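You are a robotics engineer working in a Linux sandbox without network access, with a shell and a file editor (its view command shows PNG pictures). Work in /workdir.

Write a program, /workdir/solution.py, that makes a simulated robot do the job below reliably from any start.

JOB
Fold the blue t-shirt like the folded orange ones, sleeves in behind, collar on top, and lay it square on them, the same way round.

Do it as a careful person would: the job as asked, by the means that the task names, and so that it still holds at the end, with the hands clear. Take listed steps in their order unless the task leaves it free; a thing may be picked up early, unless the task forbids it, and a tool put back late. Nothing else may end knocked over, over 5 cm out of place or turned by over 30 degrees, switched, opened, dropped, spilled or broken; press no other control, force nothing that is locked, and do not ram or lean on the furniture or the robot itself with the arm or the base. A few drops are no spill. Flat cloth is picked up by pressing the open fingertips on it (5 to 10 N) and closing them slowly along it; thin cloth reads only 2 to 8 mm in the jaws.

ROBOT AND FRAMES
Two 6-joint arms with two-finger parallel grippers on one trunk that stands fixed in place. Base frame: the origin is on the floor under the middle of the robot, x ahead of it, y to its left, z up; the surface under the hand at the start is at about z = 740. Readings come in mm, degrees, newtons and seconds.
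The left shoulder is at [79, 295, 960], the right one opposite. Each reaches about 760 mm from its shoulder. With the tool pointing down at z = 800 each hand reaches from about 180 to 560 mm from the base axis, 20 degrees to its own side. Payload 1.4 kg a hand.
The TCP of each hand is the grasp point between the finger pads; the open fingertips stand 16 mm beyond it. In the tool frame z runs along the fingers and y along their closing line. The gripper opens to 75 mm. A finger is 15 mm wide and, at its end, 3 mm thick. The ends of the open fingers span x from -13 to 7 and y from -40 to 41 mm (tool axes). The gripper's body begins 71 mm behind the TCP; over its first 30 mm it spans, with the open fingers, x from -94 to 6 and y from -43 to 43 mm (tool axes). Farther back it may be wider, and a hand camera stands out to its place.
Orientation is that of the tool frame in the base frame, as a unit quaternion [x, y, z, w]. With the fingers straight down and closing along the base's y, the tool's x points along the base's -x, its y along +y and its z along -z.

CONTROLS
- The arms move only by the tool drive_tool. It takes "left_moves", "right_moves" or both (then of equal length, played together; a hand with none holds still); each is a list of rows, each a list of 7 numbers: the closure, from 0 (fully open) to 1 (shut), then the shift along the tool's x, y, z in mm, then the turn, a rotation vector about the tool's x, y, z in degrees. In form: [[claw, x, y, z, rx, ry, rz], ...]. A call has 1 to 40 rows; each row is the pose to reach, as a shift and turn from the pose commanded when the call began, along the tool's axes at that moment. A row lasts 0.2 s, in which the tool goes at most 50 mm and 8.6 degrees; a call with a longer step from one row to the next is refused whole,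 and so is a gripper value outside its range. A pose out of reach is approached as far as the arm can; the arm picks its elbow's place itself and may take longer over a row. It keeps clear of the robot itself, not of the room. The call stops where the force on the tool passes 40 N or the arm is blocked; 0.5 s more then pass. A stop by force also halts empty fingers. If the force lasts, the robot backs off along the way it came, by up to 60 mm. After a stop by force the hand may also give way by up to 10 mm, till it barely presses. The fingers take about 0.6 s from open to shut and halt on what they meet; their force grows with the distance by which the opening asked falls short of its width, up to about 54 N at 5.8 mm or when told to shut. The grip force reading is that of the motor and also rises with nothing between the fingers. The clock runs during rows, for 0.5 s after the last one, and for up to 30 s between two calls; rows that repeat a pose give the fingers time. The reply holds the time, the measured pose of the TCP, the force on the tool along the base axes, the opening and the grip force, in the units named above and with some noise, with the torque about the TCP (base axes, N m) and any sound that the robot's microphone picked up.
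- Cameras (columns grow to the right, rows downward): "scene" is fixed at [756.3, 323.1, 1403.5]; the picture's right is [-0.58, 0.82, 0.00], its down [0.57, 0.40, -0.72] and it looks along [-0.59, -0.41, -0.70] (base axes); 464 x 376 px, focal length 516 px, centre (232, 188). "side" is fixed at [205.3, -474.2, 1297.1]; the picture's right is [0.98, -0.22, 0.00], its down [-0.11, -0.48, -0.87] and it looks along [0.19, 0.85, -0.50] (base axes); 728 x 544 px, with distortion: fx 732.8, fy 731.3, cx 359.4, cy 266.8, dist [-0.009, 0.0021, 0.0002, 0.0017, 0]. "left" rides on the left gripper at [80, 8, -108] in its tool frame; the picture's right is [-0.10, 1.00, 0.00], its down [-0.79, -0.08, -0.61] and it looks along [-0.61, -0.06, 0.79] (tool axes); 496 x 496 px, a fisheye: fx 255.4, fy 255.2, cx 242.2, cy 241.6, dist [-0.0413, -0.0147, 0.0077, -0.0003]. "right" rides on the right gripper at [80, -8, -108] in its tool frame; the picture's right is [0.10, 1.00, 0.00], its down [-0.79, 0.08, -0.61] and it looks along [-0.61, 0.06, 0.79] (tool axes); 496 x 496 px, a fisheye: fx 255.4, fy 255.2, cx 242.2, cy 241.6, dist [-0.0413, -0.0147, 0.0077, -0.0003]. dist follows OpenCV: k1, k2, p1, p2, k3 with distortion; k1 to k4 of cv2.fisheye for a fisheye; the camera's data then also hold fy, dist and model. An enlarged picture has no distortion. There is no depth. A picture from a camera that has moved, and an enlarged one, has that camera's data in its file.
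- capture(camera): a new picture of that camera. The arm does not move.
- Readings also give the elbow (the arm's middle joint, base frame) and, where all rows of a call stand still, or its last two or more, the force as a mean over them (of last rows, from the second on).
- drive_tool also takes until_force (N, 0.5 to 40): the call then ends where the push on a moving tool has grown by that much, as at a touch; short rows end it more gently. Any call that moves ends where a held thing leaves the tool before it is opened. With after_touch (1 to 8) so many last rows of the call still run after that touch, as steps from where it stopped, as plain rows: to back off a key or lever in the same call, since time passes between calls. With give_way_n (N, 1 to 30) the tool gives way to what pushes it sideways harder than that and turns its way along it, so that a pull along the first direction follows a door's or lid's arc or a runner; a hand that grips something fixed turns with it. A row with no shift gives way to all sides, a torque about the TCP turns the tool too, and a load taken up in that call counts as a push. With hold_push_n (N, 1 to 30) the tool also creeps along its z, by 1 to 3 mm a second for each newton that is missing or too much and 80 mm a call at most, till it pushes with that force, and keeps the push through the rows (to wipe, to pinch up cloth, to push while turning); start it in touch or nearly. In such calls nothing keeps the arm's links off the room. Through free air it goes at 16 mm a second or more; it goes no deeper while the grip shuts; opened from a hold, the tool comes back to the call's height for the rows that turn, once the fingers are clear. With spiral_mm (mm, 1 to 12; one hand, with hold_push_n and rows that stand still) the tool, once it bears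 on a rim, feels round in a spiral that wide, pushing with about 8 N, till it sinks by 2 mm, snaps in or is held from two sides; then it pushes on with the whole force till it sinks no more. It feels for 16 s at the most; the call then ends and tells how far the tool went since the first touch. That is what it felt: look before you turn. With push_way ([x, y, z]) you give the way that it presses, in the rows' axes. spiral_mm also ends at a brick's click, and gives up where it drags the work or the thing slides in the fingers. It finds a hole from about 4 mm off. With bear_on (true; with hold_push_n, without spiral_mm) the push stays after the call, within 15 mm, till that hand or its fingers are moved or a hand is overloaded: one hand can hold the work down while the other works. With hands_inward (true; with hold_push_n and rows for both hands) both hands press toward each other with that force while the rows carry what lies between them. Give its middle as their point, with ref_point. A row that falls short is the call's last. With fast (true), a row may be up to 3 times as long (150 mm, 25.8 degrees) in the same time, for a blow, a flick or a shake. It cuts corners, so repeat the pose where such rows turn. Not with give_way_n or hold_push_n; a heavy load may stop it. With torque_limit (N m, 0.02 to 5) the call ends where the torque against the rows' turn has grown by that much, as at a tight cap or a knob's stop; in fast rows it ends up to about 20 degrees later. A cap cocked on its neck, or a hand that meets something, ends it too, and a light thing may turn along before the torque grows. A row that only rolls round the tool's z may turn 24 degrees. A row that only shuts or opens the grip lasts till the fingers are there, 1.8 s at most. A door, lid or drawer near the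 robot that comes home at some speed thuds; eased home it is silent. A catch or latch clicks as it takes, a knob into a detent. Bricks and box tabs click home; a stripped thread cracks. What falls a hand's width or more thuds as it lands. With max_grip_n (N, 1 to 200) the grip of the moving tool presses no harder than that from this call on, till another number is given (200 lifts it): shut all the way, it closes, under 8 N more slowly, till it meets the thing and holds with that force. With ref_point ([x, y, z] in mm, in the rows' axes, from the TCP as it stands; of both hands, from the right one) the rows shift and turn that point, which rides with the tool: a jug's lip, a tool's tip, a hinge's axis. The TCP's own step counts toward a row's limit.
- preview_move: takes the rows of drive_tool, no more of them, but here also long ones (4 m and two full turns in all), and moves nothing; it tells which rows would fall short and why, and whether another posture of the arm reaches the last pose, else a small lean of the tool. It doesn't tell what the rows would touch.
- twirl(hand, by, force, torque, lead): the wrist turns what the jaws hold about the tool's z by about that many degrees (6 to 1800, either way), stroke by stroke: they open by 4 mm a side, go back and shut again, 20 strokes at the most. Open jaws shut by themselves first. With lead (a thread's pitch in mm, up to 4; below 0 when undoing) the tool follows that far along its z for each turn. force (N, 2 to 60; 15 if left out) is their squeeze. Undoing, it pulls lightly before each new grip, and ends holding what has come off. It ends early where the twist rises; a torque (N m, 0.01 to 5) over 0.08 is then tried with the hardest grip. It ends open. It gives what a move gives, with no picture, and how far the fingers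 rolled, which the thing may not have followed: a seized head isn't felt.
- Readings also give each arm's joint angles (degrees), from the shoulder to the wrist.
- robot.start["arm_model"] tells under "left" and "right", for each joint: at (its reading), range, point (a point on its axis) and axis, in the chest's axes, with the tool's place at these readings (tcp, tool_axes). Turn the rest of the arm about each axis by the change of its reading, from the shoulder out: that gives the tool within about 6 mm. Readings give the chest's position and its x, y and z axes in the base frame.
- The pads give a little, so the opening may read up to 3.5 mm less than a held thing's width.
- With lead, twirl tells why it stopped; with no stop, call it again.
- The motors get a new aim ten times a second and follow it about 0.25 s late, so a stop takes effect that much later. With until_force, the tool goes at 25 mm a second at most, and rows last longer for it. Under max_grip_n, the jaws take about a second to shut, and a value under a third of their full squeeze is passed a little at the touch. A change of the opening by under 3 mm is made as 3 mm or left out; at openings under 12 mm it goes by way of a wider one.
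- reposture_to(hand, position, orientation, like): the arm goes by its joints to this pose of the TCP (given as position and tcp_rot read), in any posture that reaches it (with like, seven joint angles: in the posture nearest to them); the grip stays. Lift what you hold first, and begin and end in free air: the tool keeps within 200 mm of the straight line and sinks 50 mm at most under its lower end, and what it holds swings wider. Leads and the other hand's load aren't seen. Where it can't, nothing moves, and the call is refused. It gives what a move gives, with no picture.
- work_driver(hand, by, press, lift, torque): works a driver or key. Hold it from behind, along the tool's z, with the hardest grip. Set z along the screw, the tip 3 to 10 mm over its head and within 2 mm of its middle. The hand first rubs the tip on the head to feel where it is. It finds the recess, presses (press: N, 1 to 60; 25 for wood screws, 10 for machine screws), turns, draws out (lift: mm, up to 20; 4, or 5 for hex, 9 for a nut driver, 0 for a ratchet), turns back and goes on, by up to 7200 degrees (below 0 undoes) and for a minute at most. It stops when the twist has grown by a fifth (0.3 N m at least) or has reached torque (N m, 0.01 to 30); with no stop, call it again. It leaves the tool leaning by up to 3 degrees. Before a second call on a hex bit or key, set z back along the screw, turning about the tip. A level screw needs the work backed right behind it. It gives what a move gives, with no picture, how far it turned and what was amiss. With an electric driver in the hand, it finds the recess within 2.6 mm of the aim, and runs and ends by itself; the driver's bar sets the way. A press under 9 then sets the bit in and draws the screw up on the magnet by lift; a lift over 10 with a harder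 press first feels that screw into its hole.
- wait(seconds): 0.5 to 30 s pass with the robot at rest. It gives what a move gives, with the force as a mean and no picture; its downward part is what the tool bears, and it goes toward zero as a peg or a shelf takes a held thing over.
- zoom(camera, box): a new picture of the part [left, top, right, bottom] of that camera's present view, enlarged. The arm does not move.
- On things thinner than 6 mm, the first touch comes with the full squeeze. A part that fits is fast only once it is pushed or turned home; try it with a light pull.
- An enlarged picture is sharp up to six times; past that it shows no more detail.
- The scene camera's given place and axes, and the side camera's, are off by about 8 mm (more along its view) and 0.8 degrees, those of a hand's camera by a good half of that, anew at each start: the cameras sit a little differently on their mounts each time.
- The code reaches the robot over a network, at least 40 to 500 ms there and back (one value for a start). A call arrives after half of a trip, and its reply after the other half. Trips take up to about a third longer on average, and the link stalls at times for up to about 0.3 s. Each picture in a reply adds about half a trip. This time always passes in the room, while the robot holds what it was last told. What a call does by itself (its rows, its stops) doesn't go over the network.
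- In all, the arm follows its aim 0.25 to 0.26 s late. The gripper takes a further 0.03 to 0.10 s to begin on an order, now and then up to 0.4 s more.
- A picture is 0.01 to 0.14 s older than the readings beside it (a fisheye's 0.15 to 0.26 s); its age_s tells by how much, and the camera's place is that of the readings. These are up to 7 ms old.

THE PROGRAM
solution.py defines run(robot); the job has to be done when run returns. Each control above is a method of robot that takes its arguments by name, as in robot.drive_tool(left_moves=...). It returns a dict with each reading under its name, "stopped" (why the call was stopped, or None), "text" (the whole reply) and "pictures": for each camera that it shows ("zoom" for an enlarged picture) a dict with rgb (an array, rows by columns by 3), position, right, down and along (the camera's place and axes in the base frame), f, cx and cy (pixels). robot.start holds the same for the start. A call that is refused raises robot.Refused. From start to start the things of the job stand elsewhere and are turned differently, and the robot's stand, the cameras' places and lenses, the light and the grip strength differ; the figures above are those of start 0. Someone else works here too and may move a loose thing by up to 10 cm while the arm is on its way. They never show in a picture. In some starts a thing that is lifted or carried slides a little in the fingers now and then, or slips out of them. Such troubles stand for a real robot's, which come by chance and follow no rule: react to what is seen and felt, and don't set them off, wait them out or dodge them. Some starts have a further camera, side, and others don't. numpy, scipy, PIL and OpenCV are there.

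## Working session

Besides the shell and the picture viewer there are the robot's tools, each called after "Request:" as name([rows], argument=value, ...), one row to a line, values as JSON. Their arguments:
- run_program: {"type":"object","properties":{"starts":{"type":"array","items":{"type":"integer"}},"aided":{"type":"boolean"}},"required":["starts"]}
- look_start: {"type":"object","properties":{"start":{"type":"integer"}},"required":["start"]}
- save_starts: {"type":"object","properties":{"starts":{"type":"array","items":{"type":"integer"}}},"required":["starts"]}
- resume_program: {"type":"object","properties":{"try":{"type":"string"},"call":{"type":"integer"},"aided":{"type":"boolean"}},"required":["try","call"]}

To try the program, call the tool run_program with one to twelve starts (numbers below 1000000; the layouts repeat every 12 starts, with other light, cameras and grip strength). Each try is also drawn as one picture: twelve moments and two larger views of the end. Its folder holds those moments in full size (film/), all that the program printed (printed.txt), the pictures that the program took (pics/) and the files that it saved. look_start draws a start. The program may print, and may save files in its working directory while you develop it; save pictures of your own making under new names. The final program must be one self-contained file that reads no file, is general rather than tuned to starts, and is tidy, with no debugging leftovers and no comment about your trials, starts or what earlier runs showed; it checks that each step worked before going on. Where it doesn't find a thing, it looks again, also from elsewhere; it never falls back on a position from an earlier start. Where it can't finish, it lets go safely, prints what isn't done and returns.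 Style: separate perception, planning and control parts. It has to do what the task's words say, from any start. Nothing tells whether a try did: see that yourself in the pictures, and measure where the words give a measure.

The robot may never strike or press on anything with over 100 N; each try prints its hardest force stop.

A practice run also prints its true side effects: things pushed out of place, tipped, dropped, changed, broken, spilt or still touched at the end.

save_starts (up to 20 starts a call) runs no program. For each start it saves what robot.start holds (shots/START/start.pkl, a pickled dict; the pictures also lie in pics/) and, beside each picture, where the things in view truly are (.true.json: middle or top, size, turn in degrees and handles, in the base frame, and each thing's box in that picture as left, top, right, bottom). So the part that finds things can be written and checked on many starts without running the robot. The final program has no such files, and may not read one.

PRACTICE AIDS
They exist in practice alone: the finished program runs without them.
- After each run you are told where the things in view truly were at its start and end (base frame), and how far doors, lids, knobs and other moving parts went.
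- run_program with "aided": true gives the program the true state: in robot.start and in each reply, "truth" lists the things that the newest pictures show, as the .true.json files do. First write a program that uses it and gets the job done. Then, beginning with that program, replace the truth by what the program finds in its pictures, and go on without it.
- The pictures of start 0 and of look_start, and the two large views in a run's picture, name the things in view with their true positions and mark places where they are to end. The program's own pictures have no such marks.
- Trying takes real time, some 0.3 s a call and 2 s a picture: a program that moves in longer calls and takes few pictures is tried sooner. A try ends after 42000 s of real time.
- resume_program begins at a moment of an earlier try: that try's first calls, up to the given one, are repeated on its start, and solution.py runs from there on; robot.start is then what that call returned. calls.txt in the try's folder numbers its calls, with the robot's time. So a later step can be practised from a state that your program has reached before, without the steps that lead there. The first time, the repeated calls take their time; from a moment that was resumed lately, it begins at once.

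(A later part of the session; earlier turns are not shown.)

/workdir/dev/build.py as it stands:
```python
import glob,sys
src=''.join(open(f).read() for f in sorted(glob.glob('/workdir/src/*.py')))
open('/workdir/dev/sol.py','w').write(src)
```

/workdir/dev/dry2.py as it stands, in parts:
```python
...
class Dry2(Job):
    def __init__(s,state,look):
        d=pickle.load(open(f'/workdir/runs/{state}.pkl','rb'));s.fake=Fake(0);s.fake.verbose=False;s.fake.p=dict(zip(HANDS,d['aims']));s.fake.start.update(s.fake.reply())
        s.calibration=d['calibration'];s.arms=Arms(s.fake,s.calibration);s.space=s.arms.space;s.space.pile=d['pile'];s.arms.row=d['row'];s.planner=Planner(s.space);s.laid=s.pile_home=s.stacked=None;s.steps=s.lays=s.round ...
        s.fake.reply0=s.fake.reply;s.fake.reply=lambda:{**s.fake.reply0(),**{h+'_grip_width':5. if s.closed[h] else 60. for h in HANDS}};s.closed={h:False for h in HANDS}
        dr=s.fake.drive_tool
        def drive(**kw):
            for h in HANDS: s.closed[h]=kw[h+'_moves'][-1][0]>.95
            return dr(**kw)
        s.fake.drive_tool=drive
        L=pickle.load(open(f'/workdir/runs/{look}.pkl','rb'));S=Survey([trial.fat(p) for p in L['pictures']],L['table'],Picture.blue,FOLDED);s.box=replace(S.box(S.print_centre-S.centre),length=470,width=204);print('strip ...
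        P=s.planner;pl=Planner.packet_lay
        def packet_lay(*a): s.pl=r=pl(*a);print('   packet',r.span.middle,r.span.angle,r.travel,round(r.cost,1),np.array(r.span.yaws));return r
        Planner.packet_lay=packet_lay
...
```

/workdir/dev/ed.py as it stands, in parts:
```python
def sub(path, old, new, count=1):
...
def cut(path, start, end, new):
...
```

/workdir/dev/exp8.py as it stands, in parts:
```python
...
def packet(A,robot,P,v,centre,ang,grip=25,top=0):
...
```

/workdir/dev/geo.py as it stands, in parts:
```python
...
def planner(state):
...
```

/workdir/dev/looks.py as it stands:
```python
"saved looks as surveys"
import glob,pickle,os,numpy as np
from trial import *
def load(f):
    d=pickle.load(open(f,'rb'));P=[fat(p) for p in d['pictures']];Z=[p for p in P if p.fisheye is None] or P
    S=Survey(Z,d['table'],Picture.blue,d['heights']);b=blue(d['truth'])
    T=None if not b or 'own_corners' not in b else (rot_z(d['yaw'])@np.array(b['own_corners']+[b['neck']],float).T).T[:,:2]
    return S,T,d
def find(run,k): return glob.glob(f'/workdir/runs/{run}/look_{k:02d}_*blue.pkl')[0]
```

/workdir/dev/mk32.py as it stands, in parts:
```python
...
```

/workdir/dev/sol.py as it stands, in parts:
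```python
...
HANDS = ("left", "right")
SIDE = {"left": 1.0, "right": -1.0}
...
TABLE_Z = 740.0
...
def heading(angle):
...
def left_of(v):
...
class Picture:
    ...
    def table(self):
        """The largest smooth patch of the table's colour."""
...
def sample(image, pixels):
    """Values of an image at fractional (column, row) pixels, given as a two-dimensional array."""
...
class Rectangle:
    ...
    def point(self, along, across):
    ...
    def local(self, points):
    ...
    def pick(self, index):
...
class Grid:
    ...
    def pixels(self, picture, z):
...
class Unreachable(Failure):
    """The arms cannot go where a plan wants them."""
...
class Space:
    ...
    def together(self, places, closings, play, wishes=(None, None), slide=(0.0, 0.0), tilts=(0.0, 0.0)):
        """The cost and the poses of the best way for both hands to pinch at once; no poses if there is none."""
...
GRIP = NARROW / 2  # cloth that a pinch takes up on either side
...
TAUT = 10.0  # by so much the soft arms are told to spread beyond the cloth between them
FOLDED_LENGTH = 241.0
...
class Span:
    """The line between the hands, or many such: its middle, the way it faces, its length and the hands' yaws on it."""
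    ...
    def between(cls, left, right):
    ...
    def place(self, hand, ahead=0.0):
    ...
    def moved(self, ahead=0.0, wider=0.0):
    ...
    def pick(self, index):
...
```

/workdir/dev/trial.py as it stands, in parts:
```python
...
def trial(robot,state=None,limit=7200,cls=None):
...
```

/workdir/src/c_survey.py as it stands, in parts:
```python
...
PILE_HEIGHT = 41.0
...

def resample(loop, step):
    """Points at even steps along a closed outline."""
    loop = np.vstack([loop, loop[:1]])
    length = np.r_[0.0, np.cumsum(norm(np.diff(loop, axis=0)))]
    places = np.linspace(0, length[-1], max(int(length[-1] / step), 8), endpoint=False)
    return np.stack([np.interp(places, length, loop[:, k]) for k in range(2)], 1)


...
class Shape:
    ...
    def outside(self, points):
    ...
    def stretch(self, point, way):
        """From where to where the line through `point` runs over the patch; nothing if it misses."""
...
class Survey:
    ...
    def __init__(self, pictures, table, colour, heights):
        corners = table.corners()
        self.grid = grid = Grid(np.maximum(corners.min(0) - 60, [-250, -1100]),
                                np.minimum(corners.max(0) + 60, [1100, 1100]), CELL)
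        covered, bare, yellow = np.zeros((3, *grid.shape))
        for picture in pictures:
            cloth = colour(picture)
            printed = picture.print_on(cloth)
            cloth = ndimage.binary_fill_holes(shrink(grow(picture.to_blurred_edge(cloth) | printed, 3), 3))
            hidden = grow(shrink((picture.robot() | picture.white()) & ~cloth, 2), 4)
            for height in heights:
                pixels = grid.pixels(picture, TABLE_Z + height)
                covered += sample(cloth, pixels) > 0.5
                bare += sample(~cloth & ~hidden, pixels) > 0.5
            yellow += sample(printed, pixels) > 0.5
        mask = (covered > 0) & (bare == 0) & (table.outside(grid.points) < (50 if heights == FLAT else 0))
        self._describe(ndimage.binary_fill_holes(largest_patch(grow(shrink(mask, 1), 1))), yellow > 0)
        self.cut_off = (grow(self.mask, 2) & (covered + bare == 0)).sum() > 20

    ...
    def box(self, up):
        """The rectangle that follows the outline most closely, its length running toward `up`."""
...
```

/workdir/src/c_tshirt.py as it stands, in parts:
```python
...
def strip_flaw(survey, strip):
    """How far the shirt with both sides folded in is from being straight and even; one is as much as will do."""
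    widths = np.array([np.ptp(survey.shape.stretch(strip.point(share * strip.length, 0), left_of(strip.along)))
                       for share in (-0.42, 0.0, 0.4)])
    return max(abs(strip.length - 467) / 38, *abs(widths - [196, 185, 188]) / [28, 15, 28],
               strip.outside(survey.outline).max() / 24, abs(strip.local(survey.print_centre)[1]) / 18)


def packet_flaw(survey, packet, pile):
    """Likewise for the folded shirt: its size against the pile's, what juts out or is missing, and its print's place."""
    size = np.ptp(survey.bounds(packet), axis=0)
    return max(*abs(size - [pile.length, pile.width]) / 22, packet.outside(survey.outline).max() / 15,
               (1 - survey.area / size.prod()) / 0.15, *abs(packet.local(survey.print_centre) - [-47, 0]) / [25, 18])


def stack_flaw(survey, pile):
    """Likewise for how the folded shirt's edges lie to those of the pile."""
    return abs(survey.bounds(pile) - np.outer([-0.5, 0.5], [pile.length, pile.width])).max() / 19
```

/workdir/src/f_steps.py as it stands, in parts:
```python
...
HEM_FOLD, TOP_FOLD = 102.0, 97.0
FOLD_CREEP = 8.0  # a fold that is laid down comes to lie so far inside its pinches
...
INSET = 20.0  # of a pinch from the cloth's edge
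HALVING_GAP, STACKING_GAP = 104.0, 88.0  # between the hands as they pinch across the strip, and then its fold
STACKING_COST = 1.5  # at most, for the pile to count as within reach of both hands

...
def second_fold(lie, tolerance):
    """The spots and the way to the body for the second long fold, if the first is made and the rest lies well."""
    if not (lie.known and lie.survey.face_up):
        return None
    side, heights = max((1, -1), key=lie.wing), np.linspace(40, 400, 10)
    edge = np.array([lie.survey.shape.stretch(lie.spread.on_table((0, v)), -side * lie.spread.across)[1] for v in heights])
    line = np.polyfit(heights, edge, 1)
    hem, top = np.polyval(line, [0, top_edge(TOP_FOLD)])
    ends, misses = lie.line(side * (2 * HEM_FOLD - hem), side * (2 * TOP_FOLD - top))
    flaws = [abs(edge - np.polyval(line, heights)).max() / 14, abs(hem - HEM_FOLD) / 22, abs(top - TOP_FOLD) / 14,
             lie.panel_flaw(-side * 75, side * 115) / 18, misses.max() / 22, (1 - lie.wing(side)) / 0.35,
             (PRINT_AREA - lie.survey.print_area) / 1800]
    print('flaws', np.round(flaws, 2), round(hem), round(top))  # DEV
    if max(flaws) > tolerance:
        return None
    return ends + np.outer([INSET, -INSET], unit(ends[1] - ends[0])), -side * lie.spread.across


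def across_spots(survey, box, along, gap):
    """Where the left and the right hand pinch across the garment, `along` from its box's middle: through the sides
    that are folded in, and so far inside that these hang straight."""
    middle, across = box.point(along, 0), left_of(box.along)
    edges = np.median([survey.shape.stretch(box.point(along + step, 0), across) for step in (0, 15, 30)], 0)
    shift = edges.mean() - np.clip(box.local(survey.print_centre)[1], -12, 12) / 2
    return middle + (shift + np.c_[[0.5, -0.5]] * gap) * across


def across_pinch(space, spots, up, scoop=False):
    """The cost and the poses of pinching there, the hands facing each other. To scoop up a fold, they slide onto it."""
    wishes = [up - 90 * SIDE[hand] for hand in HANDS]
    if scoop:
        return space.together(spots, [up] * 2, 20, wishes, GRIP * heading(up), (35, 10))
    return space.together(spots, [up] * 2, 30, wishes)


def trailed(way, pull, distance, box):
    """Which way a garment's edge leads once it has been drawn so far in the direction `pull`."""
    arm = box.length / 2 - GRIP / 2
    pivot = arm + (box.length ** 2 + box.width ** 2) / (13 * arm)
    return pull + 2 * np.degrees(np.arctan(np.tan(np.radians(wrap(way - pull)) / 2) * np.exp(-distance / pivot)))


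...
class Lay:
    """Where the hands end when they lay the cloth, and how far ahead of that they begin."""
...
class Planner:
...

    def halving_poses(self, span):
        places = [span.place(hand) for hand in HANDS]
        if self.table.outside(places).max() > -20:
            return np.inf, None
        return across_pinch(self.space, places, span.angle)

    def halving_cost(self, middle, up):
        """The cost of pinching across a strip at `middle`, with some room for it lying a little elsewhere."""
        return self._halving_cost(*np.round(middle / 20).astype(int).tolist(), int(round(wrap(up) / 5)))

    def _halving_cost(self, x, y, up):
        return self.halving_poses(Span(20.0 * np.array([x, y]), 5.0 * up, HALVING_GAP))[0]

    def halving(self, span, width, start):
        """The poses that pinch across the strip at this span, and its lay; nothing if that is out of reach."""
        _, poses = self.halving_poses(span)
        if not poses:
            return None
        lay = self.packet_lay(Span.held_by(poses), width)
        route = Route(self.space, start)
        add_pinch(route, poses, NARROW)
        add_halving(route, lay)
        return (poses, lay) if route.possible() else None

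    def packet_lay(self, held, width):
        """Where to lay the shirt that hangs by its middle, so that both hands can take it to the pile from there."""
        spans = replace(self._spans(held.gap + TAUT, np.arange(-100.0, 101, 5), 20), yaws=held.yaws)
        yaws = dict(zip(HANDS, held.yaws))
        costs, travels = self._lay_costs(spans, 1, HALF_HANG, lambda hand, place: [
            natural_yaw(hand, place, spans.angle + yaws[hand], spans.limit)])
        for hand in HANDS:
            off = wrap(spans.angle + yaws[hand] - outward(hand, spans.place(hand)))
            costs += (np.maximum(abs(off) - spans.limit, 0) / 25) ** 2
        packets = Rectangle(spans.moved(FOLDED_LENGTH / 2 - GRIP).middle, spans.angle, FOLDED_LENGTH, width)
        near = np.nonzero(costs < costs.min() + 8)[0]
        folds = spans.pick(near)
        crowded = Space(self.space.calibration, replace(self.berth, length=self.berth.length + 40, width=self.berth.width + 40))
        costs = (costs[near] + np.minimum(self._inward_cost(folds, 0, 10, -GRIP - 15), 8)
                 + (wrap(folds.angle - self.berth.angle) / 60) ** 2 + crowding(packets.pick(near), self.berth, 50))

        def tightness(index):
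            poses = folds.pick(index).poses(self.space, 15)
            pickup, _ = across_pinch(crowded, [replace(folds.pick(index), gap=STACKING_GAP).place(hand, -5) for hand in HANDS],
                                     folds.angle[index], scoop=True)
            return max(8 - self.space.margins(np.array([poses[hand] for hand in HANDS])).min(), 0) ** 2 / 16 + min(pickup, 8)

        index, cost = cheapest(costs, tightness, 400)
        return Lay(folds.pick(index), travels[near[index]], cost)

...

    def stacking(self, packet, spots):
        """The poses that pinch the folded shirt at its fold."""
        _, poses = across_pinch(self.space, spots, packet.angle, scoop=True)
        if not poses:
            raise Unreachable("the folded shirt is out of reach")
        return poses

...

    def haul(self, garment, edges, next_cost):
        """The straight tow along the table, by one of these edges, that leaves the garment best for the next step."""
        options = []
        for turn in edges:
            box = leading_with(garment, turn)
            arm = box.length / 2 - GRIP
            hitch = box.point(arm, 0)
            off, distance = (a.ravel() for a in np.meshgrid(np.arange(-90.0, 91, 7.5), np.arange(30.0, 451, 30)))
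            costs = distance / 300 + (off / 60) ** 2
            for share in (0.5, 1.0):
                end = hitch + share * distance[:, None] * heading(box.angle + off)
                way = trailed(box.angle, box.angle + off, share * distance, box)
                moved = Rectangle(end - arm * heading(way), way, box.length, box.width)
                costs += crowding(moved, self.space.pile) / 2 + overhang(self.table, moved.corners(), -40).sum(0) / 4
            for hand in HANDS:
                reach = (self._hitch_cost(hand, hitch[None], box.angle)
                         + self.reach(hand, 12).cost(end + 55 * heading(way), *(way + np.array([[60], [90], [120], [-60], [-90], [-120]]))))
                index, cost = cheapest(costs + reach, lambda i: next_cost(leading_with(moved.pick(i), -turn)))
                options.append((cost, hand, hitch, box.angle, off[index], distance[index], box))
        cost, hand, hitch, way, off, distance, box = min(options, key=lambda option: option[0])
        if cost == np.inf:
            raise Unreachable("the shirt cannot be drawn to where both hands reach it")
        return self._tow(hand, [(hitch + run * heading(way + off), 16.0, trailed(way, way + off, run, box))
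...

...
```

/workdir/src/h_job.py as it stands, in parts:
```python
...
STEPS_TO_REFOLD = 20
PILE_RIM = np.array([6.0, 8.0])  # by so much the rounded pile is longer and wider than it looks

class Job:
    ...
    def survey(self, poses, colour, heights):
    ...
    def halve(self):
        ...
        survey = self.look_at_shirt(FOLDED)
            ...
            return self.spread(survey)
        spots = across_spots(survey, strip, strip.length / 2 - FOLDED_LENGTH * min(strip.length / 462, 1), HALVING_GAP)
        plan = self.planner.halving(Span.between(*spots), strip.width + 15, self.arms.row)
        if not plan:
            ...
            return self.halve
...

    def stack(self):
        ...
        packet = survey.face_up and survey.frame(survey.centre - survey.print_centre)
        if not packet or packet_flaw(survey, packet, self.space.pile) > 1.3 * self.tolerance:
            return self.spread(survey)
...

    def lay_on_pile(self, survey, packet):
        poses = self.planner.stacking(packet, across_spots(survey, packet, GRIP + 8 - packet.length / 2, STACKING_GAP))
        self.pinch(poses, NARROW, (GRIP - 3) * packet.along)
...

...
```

View /tmp/m.png

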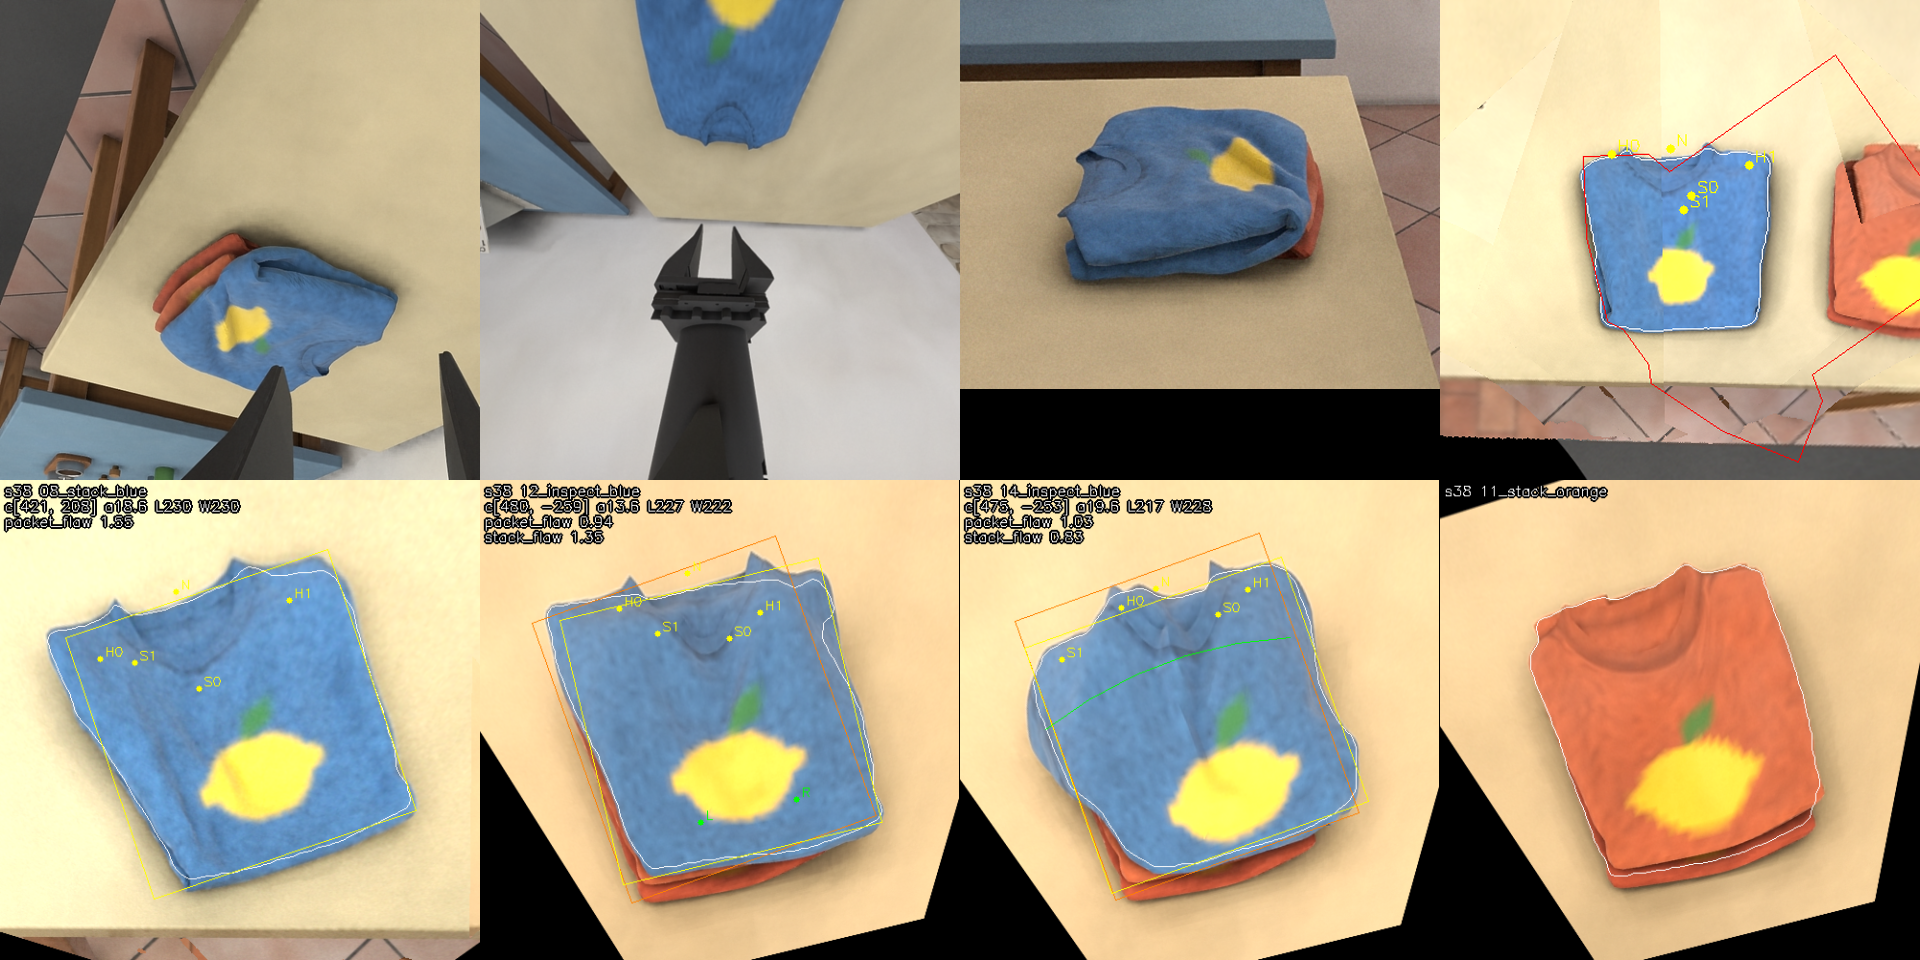

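```bash
cd /workdir/dev; python3 - <<'E'
from ed import *
sub('f_steps.py','HALVING_GAP, STACKING_GAP = 104.0, 88.0  # between the hands as they pinch across the strip, and then its fold\n',
 'HALVING_INSET = 31.0  # of the pinches across the strip: they have to take the sides that are folded in\nSTACKING_GAP = 82.0  # between the hands on the last fold; hung from so near its middle, the shirt does not flare\n')
cut('f_steps.py','def across_spots(','def across_pinch(','''def cross_section(survey, box, along):
    """The span from edge to edge of the garment, `along` from its box's middle."""
    right, left = np.median([survey.shape.stretch(box.point(along + step, 0), left_of(box.along)) for step in (0, 15, 30)], 0)
    return Span(box.point(along, (right + left) / 2), box.angle, left - right)


''')
cut('f_steps.py','def across_pinch(','def trailed(','''def across_pinch(space, span, scoop=False):
    """The cost and the poses of pinching there, the hands facing each other. To scoop up a fold, they slide onto it."""
    spots, wishes = [span.place(hand) for hand in HANDS], [span.angle - 90 * SIDE[hand] for hand in HANDS]
    if space.calibration.table.outside(spots).max() > -20:
        return np.inf, None
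    if scoop:
        return space.together(spots, [span.angle] * 2, 20, wishes, GRIP * heading(span.angle), (35, 10))
    return space.together(spots, [span.angle] * 2, 30, wishes)


''')
cut('f_steps.py','    def halving_poses(','    def halving_cost(','')
sub('f_steps.py','return self.halving_poses(Span(20.0 * np.array([x, y]), 5.0 * up, HALVING_GAP))[0]','return across_pinch(self.space, Span(20.0 * np.array([x, y]), 5.0 * up, 2 * (TOP_FOLD - FOLD_CREEP - HALVING_INSET)))[0]')
sub('f_steps.py','_, poses = self.halving_poses(span)','_, poses = across_pinch(self.space, span)')
sub('f_steps.py','''across_pinch(crowded, [replace(folds.pick(index), gap=STACKING_GAP).place(hand, -5) for hand in HANDS],
                                     folds.angle[index], scoop=True)''','across_pinch(crowded, replace(folds.pick(index).moved(-5), gap=STACKING_GAP), scoop=True)')
cut('f_steps.py','    def stacking(self, packet, spots):','    def haul(','''    def stacking(self, fold):
        """The poses that pinch the folded shirt at this fold."""
        _, poses = across_pinch(self.space, replace(fold, gap=STACKING_GAP), scoop=True)
        if not poses:
            raise Unreachable("the folded shirt is out of reach")
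        return poses

    def pile_lay(self, packet, held):
        """The lay that brings the shirt, pinched at this span, square onto the pile; and how far it hangs."""
        pile, along = self.space.pile, packet.local(held.middle)[0]
        span = replace(held, middle=pile.point(along + 5, 0), angle=pile.angle, floor=PILE_HEIGHT)
        hang = packet.length / 2 - along
        return Lay(span.moved(wider=TAUT), hang + 5, 0.0), hang

''')
sub('f_steps.py','''            for hand in HANDS:
                reach = (self._hitch''','''            costs += np.maximum(35 - self.space.pile.outside(end + 70 * heading(way)), 0) / 6
            for hand in HANDS:
                reach = (self._hitch''')
sub('f_steps.py','abs(hem - HEM_FOLD) / 22, abs(top - TOP_FOLD) / 14','abs(hem - HEM_FOLD) / 24, abs(top - TOP_FOLD) / 16')
sub('h_job.py','''        spots = across_spots(survey, strip, strip.length / 2 - FOLDED_LENGTH * min(strip.length / 462, 1), HALVING_GAP)
        plan = self.planner.halving(Span.between(*spots), strip.width + 15, self.arms.row)''','''        waist = cross_section(survey, strip, strip.length / 2 - FOLDED_LENGTH * min(strip.length / 462, 1))
        plan = self.planner.halving(waist.moved(wider=-2 * HALVING_INSET), strip.width + 15, self.arms.row)''')
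sub('h_job.py','self.planner.stacking(packet, across_spots(survey, packet, GRIP + 8 - packet.length / 2, STACKING_GAP))','self.planner.stacking(cross_section(survey, packet, GRIP + 8 - packet.length / 2))')
sub('h_job.py','''        if not packet or packet_flaw(survey, packet, self.space.pile) > 1.3 * self.tolerance:''','''        flared = replace(self.space.pile, width=self.space.pile.width + FLARE)
        if not packet or packet_flaw(survey, packet, flared) > 1.3 * self.tolerance:''')
sub('h_job.py','PILE_RIM =','FLARE = 15.0  # by so much the folded shirt gets narrower as it is carried to the pile\nPILE_RIM =')
sub('c_survey.py','yellow += sample(printed, pixels) > 0.5','yellow += sample(printed, grid.pixels(picture, TABLE_Z + heights[-1] + CROWN)) > 0.5')
sub('c_survey.py','\n\ndef resample','CROWN = 8.0  # by so much its top is higher than that\n\n\ndef resample')
sub('c_tshirt.py','abs(strip.local(survey.print_centre)[1]) / 18','abs(strip.local(survey.print_centre)[1]) / 25')
sub('c_tshirt.py','[-47, 0]) / [25, 18])','[-52, 0]) / 25)')
sub('c_tshirt.py','[pile.length, pile.width])).max() / 19','[pile.length, pile.width])).max() / 21')
sub('c_tshirt.py','*abs(widths - [196, 185, 188]) / [28, 15, 28]','*abs(widths - [198, 186, 190]) / [28, 16, 28]')
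E
sed -n 1,16p ../src/c_survey.py; python3 build.py; for n in 35 33 30; do python3 dry2.py $n 2>&1 | tail -12; done; grep -n "pile lay\|stack_flaw\|'l', \[" ../runs/032_start38/log.txt | tail -9 | cut -c1-220
```

```text
# ======================================================================================
# Perception: garments seen from above
# ======================================================================================

CELL = 2.5
PILE_HEIGHT = 41.0
# Heights above the table between which a garment's edge is widest.
FLAT, FOLDED, PILED, STACKED = (5.0,), (6.0, 14.0), (12.0, 32.0), (PILE_HEIGHT + 6.0, PILE_HEIGHT + 14.0)
CROWN = 8.0  # by so much its top is higher than that


def resample(loop, step):
    """Points at even steps along a closed outline."""
    loop = np.vstack([loop, loop[:1]])
strip c[406, 122] a-83.5 L470 W204
   REJECTED
  time 1 sim 2
Traceback (most recent call last):
  File "/workdir/dev/dry2.py", line 41, in <module>
    t=time.time();J=Dry2(last('state_*halve*'),last('look_*halve*'))
                         ~~~~^^^^^^^^^^^^^^^^^
  File "/workdir/dev/dry2.py", line 40, in <lambda>
    st=sys.argv[1];last=lambda p:sorted(glob.glob(f'/workdir/runs/018_start{st}/{p}'))[0][14:-4]
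                                 ~~~~~~~~~~~~~~~~~~~~~~~~~~~~~~~~~~~~~~~~~~~~~~~~~~~~~^^^
IndexError: list index out of range
Traceback (most recent call last):
  File "/workdir/dev/dry2.py", line 41, in <module>
    t=time.time();J=Dry2(last('state_*halve*'),last('look_*halve*'))
                         ~~~~^^^^^^^^^^^^^^^^^
  File "/workdir/dev/dry2.py", line 40, in <lambda>
    st=sys.argv[1];last=lambda p:sorted(glob.glob(f'/workdir/runs/018_start{st}/{p}'))[0][14:-4]
                                 ~~~~~~~~~~~~~~~~~~~~~~~~~~~~~~~~~~~~~~~~~~~~~~~~~~~~~^^^
IndexError: list index out of range
154:>> pinch ('l', [335, 210, -72, 40], 'err', [5, -6, 8], 5.2) ('r', [361, 132, 108, 40], 'err', [-2, -2, 3], 7.6)
155:>> pile lay [410, -287] 16 87 209
167:>> stack_flaw 1.35 w [197, 218, 214, 233, 184] bounds [[-131, -134], [129, 100]] out 26 fill 0.83 print [-46, -15]
169:>> pinch ('l', [396, -242, -86, 45], 'err', [-2, -7, 9], 4.1) ('r', [415, -322, 84, 40], 'err', [-3, -4, 3], 3.8)
170:>> pile lay [408, -282] 19 89 207
181:>> stack_flaw 1.76 w [176, 216, 230, 252, 245] bounds [[-122, -141], [142, 114]] out 35 fill 0.8 print [-51, -11]
183:>> pinch ('l', [402, -234, -88, 45], 'err', [-2, -6, 9], 3.2) ('r', [419, -314, 92, 35], 'err', [0, -4, 1], 7.0)
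184:>> pile lay [404, -286] 21 91 217
195:>> stack_flaw 0.83 w [188, 214, 230, 239, 193] bounds [[-122, -124], [116, 115]] out 17 fill 0.86 print [-63, -18]
```

```bash
cd /workdir/dev; sed -i "s#/workdir/runs/018_start{st}/#/workdir/runs/{st}/#; s/length=470,width=204/length=470,width=188/" dry2.py; for n in 37 42 46 57; do python3 dry2.py 032_start$n > /tmp/d$n.txt 2>&1 & [ $n = 42 ] && wait; done; wait; tail -n 12 /tmp/d{37,42,46,57}.txt
```

```text
==> /tmp/d37.txt <==
strip c[455, 26] a-74.3 L470 W188
   packet [400. 200.] 10.0 238.5 0.9 [-60.  90.]
      pinch [ 515.   49. -134.    5.] [391.  13.  16.  40.]
   shove Pusher(hand='right', width=75.0, tilt=-14, lean=0, cost=0.0) c[417, -292] a10.4 L244 W213
      pinch [400. 242. -80.  40.] [415. 162. 100.  45.]
   shove Pusher(hand='right', width=75.0, tilt=-14, lean=0, cost=0.0) c[433, -380] a10.4 L244 W213
  time 130 sim 63

==> /tmp/d42.txt <==
strip c[409, 24] a73.4 L470 W188
   packet [340. 240.] 5.0 238.5 1.0 [-110.   70.]
      pinch [346.  37. -37.  35.] [469.   1. 143.  10.]
   shove Pusher(hand='right', width=0, tilt=-12, lean=22, cost=1.5) c[520, -377] a-7.2 L244 W213
   shove Pusher(hand='right', width=0, tilt=-12, lean=10, cost=1.0) c[523, -295] a4.1 L244 W213
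   shove Pusher(hand='right', width=75.0, tilt=-8, lean=0, cost=0.4) c[511, -191] a8.9 L244 W213
      pinch [344. 281. -85.  40.] [352. 200. 105.  40.]
   shove Pusher(hand='right', width=75.0, tilt=-8, lean=0, cost=0.4) c[523, -458] a-15.7 L244 W213
  time 153 sim 89

==> /tmp/d46.txt <==
strip c[472, 95] a80.0 L470 W188
   packet [340. 200.] 25.0 238.5 0.9 [-110.  -60.]
      pinch [409. 100. -30.  45.] [535.  79.  20.  35.]
      pinch [330. 242. -65.  40.] [365. 167. 115.  45.]
  time 106 sim 40

==> /tmp/d57.txt <==
strip c[459, 63] a73.6 L470 W188
   packet [380. 200.] 15.0 238.5 0.9 [-110.  -60.]
      pinch [397.  78. -37.  45.] [519.  41.  13.  30.]
   shove Pusher(hand='right', width=75.0, tilt=-14, lean=0, cost=0.0) c[470, -154] a13.5 L244 W213
      pinch [377. 242. -75.  40.] [398. 163. 105.  45.]
   shove Pusher(hand='right', width=75.0, tilt=-8, lean=0, cost=0.4) c[488, -361] a-15.2 L244 W213
  time 126 sim 63
```

```bash
cd /workdir; cat > solution.py <<'E'
import sys
sys.path.insert(0,'/workdir/dev')
def run(robot):
    import trial
    trial.trial(robot,limit=5400)
E
```

```text
(no output)
```

Request:
run_program(starts=[60,61,62,63,64,66,67,69,70,71,49,51], aided=true)

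```text
start 60: the program ran to its end; ended at 426 s after 238 calls; force stops 0; side effects: none; picture: runs/033_start60/film.png
truly, at the start (base frame, mm): blue t-shirt middle [490.0, 77.0, 766.0], its own corners (two of the hem, then the upper outer ends) [[435.0, 53.0, 746.0], [461.0, 100.0, 742.0], [500.0, 44.0, 741.0], [487.0, 223.0, 747.0]], the middle of its top edge [529.0, 116.0, 742.0], 20% lying open; folded orange t-shirt middle [559.0, -316.0, 771.0], turned -92.0 degrees; folded orange t-shirt middle [557.0, -315.0, 750.0], turned -95.0 degrees
truly, at the end (base frame, mm): blue t-shirt middle [413.0, 286.0, 753.0], its own corners (two of the hem, then the upper outer ends) [[478.0, 426.0, 751.0], [498.0, 222.0, 742.0], [487.0, 301.0, 745.0], [466.0, 363.0, 755.0]], the middle of its top edge [541.0, 321.0, 742.0], 34% lying open
15 steps ['>> TIMEOUT\n']

start 61: the program ran to its end; ended at 428 s after 229 calls; force stops 0; side effects: none; picture: runs/033_start61/film.png
truly, at the start (base frame, mm): blue t-shirt middle [498.0, 130.0, 766.0], its own corners (two of the hem, then the upper outer ends) [[442.0, 109.0, 746.0], [471.0, 155.0, 742.0], [507.0, 96.0, 741.0], [504.0, 276.0, 747.0]], the middle of its top edge [540.0, 166.0, 742.0], 20% lying open; folded orange t-shirt middle [450.0, -377.0, 771.0], turned -80.0 degrees; folded orange t-shirt middle [450.0, -367.0, 750.0], turned -83.0 degrees
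truly, at the end (base frame, mm): blue t-shirt middle [434.0, 7.0, 746.0], its own corners (two of the hem, then the upper outer ends) [[224.0, 117.0, 742.0], [513.0, 141.0, 742.0], [708.0, -38.0, 748.0], [285.0, -150.0, 756.0]], the middle of its top edge [472.0, -193.0, 742.0], 79% lying open; folded orange t-shirt middle [450.0, -367.0, 750.0], turned -83.0 degrees; folded orange t-shirt middle [450.0, -377.0, 771.0], turned -80.0 degrees
15 steps ['>> TIMEOUT\n']

start 62: the program ran to its end; ended at 431 s after 238 calls; force stops 0; side effects: none; picture: runs/033_start62/film.png
truly, at the start (base frame, mm): blue t-shirt middle [445.0, -49.0, 766.0], its own corners (two of the hem, then the upper outer ends) [[386.0, -50.0, 746.0], [428.0, -17.0, 742.0], [442.0, -84.0, 741.0], [498.0, 87.0, 747.0]], the middle of its top edge [497.0, -29.0, 742.0], 20% lying open; folded orange t-shirt middle [494.0, -412.0, 771.0], turned -107.0 degrees; folded orange t-shirt middle [492.0, -409.0, 750.0], turned -110.0 degrees
truly, at the end (base frame, mm): blue t-shirt middle [414.0, 57.0, 749.0], its own corners (two of the hem, then the upper outer ends) [[508.0, -142.0, 742.0], [290.0, -143.0, 744.0], [233.0, 250.0, 744.0], [582.0, 23.0, 741.0]], the middle of its top edge [445.0, 238.0, 742.0], 68% lying open; folded orange t-shirt middle [492.0, -409.0, 750.0], turned -110.0 degrees; folded orange t-shirt middle [494.0, -412.0, 771.0], turned -107.0 degrees
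17 steps ['>> TIMEOUT\n']

start 63: the program ran to its end; ended at 360 s after 240 calls; force stops 0; side effects: none; picture: runs/033_start63/film.png
truly, at the start (base frame, mm): blue t-shirt middle [553.0, 35.0, 766.0], its own corners (two of the hem, then the upper outer ends) [[507.0, -4.0, 746.0], [518.0, 49.0, 742.0], [572.0, 6.0, 741.0], [508.0, 174.0, 747.0]], the middle of its top edge [580.0, 83.0, 742.0], 20% lying open; folded orange t-shirt middle [443.0, -321.0, 771.0], turned -93.0 degrees; folded orange t-shirt middle [441.0, -320.0, 750.0], turned -96.0 degrees
truly, at the end (base frame, mm): blue t-shirt middle [404.0, 7.0, 749.0], its own corners (two of the hem, then the upper outer ends) [[262.0, 240.0, 757.0], [528.0, 265.0, 742.0], [572.0, -69.0, 741.0], [264.0, -110.0, 746.0]], the middle of its top edge [395.0, -168.0, 744.0], 72% lying open; folded orange t-shirt middle [441.0, -320.0, 750.0], turned -96.0 degrees; folded orange t-shirt middle [443.0, -321.0, 771.0], turned -93.0 degrees
13 steps ['>> TIMEOUT\n']

start 64: the program ran to its end; ended at 398 s after 272 calls; force stops 0; side effects: none; picture: runs/033_start64/film.png
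truly, at the start (base frame, mm): blue t-shirt middle [459.0, -356.0, 766.0], its own corners (two of the hem, then the upper outer ends) [[419.0, -313.0, 746.0], [472.0, -321.0, 742.0], [431.0, -377.0, 741.0], [596.0, -305.0, 747.0]], the middle of its top edge [509.0, -381.0, 742.0], 20% lying open; folded orange t-shirt middle [141.0, -578.0, 771.0], turned -158.0 degrees; folded orange t-shirt middle [146.0, -572.0, 750.0], turned -161.0 degrees
truly, at the end (base frame, mm): blue t-shirt middle [375.0, -235.0, 748.0], its own corners (two of the hem, then the upper outer ends) [[316.0, -62.0, 641.0], [484.0, -176.0, 748.0], [312.0, -431.0, 759.0], [484.0, -68.0, 741.0]], the middle of its top edge [468.0, -341.0, 742.0], 44% lying open; folded orange t-shirt middle [141.0, -578.0, 771.0], turned -158.0 degrees; folded orange t-shirt middle [146.0, -572.0, 750.0], turned -161.0 degrees
16 steps ['>> TIMEOUT\n']

start 66: the program ran to its end; ended at 511 s after 264 calls; force stops 0; side effects: none; picture: runs/033_start66/film.png
truly, at the start (base frame, mm): blue t-shirt middle [551.0, -87.0, 766.0], its own corners (two of the hem, then the upper outer ends) [[498.0, -113.0, 746.0], [521.0, -65.0, 742.0], [563.0, -120.0, 741.0], [541.0, 59.0, 747.0]], the middle of its top edge [589.0, -46.0, 742.0], 20% lying open; folded orange t-shirt middle [536.0, -462.0, 771.0], turned -105.0 degrees; folded orange t-shirt middle [534.0, -460.0, 750.0], turned -108.0 degrees
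truly, at the end (base frame, mm): blue t-shirt middle [423.0, 248.0, 752.0], its own corners (two of the hem, then the upper outer ends) [[530.0, 331.0, 750.0], [522.0, 123.0, 756.0], [457.0, 280.0, 752.0], [510.0, 320.0, 754.0]], the middle of its top edge [548.0, 234.0, 742.0], 33% lying open
29 steps ['>> TIMEOUT\n']

start 67: the program ran to its end; ended at 469 s after 186 calls; force stops 0; side effects: none; picture: runs/033_start67/film.png
truly, at the start (base frame, mm): blue t-shirt middle [427.0, 49.0, 766.0], its own corners (two of the hem, then the upper outer ends) [[373.0, 24.0, 746.0], [397.0, 72.0, 742.0], [438.0, 16.0, 741.0], [419.0, 195.0, 747.0]], the middle of its top edge [465.0, 89.0, 742.0], 20% lying open; folded orange t-shirt middle [416.0, -426.0, 771.0], turned -103.0 degrees; folded orange t-shirt middle [415.0, -426.0, 750.0], turned -106.0 degrees
truly, at the end (base frame, mm): blue t-shirt middle [393.0, 263.0, 759.0], its own corners (two of the hem, then the upper outer ends) [[490.0, 209.0, 742.0], [342.0, 137.0, 744.0], [367.0, 183.0, 753.0], [415.0, 189.0, 760.0]], the middle of its top edge [441.0, 165.0, 743.0], 26% lying open
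13 steps ['>> TIMEOUT\n']

start 69: the program ran to its end; ended at 416 s after 214 calls; force stops 0; side effects: none; picture: runs/033_start69/film.png
truly, at the start (base frame, mm): blue t-shirt middle [520.0, 70.0, 766.0], its own corners (two of the hem, then the upper outer ends) [[461.0, 64.0, 746.0], [500.0, 101.0, 742.0], [520.0, 35.0, 741.0], [562.0, 210.0, 747.0]], the middle of its top edge [570.0, 95.0, 742.0], 20% lying open; folded orange t-shirt middle [512.0, -353.0, 771.0], turned -114.0 degrees; folded orange t-shirt middle [511.0, -345.0, 750.0], turned -116.0 degrees
truly, at the end (base frame, mm): blue t-shirt middle [422.0, 38.0, 750.0], its own corners (two of the hem, then the upper outer ends) [[281.0, -152.0, 747.0], [514.0, -142.0, 774.0], [678.0, 95.0, 743.0], [355.0, 134.0, 764.0]], the middle of its top edge [456.0, 146.0, 744.0], 61% lying open; folded orange t-shirt middle [511.0, -345.0, 750.0], turned -116.0 degrees; folded orange t-shirt middle [512.0, -353.0, 771.0], turned -114.0 degrees
13 steps ['>> TIMEOUT\n']

start 70: the program ran to its end; ended at 549 s after 246 calls; force stops 0; side effects: none; picture: runs/033_start70/film.png
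truly, at the start (base frame, mm): blue t-shirt middle [499.0, 90.0, 766.0], its own corners (two of the hem, then the upper outer ends) [[454.0, 51.0, 746.0], [464.0, 103.0, 742.0], [519.0, 61.0, 741.0], [451.0, 228.0, 747.0]], the middle of its top edge [525.0, 139.0, 742.0], 20% lying open; folded orange t-shirt middle [469.0, -329.0, 771.0], turned -65.0 degrees; folded orange t-shirt middle [466.0, -327.0, 750.0], turned -68.0 degrees
truly, at the end (base frame, mm): blue t-shirt middle [364.0, 38.0, 762.0], its own corners (two of the hem, then the upper outer ends) [[377.0, 76.0, 767.0], [282.0, 126.0, 742.0], [370.0, 114.0, 741.0], [370.0, 74.0, 756.0]], the middle of its top edge [438.0, 125.0, 753.0], 21% lying open; folded orange t-shirt middle [469.0, -329.0, 771.0], turned -65.0 degrees
19 steps ['>> TIMEOUT\n']

start 71: the program ran to its end; ended at 396 s after 228 calls; force stops 0; side effects: none; picture: runs/033_start71/film.png
truly, at the start (base frame, mm): blue t-shirt middle [500.0, 82.0, 766.0], its own corners (two of the hem, then the upper outer ends) [[446.0, 57.0, 746.0], [470.0, 105.0, 742.0], [511.0, 49.0, 741.0], [493.0, 228.0, 747.0]], the middle of its top edge [539.0, 122.0, 742.0], 20% lying open; folded orange t-shirt middle [569.0, -292.0, 771.0], turned -111.0 degrees; folded orange t-shirt middle [568.0, -286.0, 750.0], turned -114.0 degrees
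truly, at the end (base frame, mm): blue t-shirt middle [369.0, 133.0, 750.0], its own corners (two of the hem, then the upper outer ends) [[389.0, -4.0, 763.0], [244.0, -34.0, 749.0], [430.0, 176.0, 758.0], [549.0, 263.0, 742.0]], the middle of its top edge [302.0, 291.0, 751.0], 50% lying open; folded orange t-shirt middle [568.0, -286.0, 750.0], turned -114.0 degrees; folded orange t-shirt middle [569.0, -292.0, 771.0], turned -111.0 degrees
16 steps ['>> TIMEOUT\n']

start 49: the program ran to its end; ended at 384 s after 228 calls; force stops 0; side effects: none; picture: runs/033_start49/film.png
truly, at the start (base frame, mm): blue t-shirt middle [498.0, 130.0, 766.0], its own corners (two of the hem, then the upper outer ends) [[442.0, 109.0, 746.0], [471.0, 155.0, 742.0], [507.0, 96.0, 741.0], [504.0, 276.0, 747.0]], the middle of its top edge [540.0, 166.0, 742.0], 20% lying open; folded orange t-shirt middle [450.0, -377.0, 771.0], turned -80.0 degrees; folded orange t-shirt middle [450.0, -367.0, 750.0], turned -83.0 degrees
truly, at the end (base frame, mm): blue t-shirt middle [323.0, 133.0, 760.0], its own corners (two of the hem, then the upper outer ends) [[331.0, 316.0, 756.0], [287.0, 277.0, 751.0], [306.0, 84.0, 741.0], [272.0, 85.0, 759.0]], the middle of its top edge [339.0, -37.0, 742.0], 29% lying open
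15 steps ['>> TIMEOUT\n']

start 51: the program ran to its end; ended at 440 s after 262 calls; force stops 0; side effects: none; picture: runs/033_start51/film.png
truly, at the start (base frame, mm): blue t-shirt middle [553.0, 35.0, 766.0], its own corners (two of the hem, then the upper outer ends) [[507.0, -4.0, 746.0], [518.0, 49.0, 742.0], [572.0, 6.0, 741.0], [508.0, 174.0, 747.0]], the middle of its top edge [580.0, 83.0, 742.0], 20% lying open; folded orange t-shirt middle [443.0, -321.0, 771.0], turned -93.0 degrees; folded orange t-shirt middle [441.0, -320.0, 750.0], turned -96.0 degrees
truly, at the end (base frame, mm): blue t-shirt middle [380.0, -42.0, 750.0], its own corners (two of the hem, then the upper outer ends) [[289.0, 186.0, 745.0], [469.0, 194.0, 742.0], [452.0, -86.0, 741.0], [295.0, -153.0, 745.0]], the middle of its top edge [387.0, -158.0, 762.0], 63% lying open; folded orange t-shirt middle [441.0, -320.0, 750.0], turned -96.0 degrees; folded orange t-shirt middle [443.0, -321.0, 771.0], turned -93.0 degrees
15 steps ['>> TIMEOUT\n']
```

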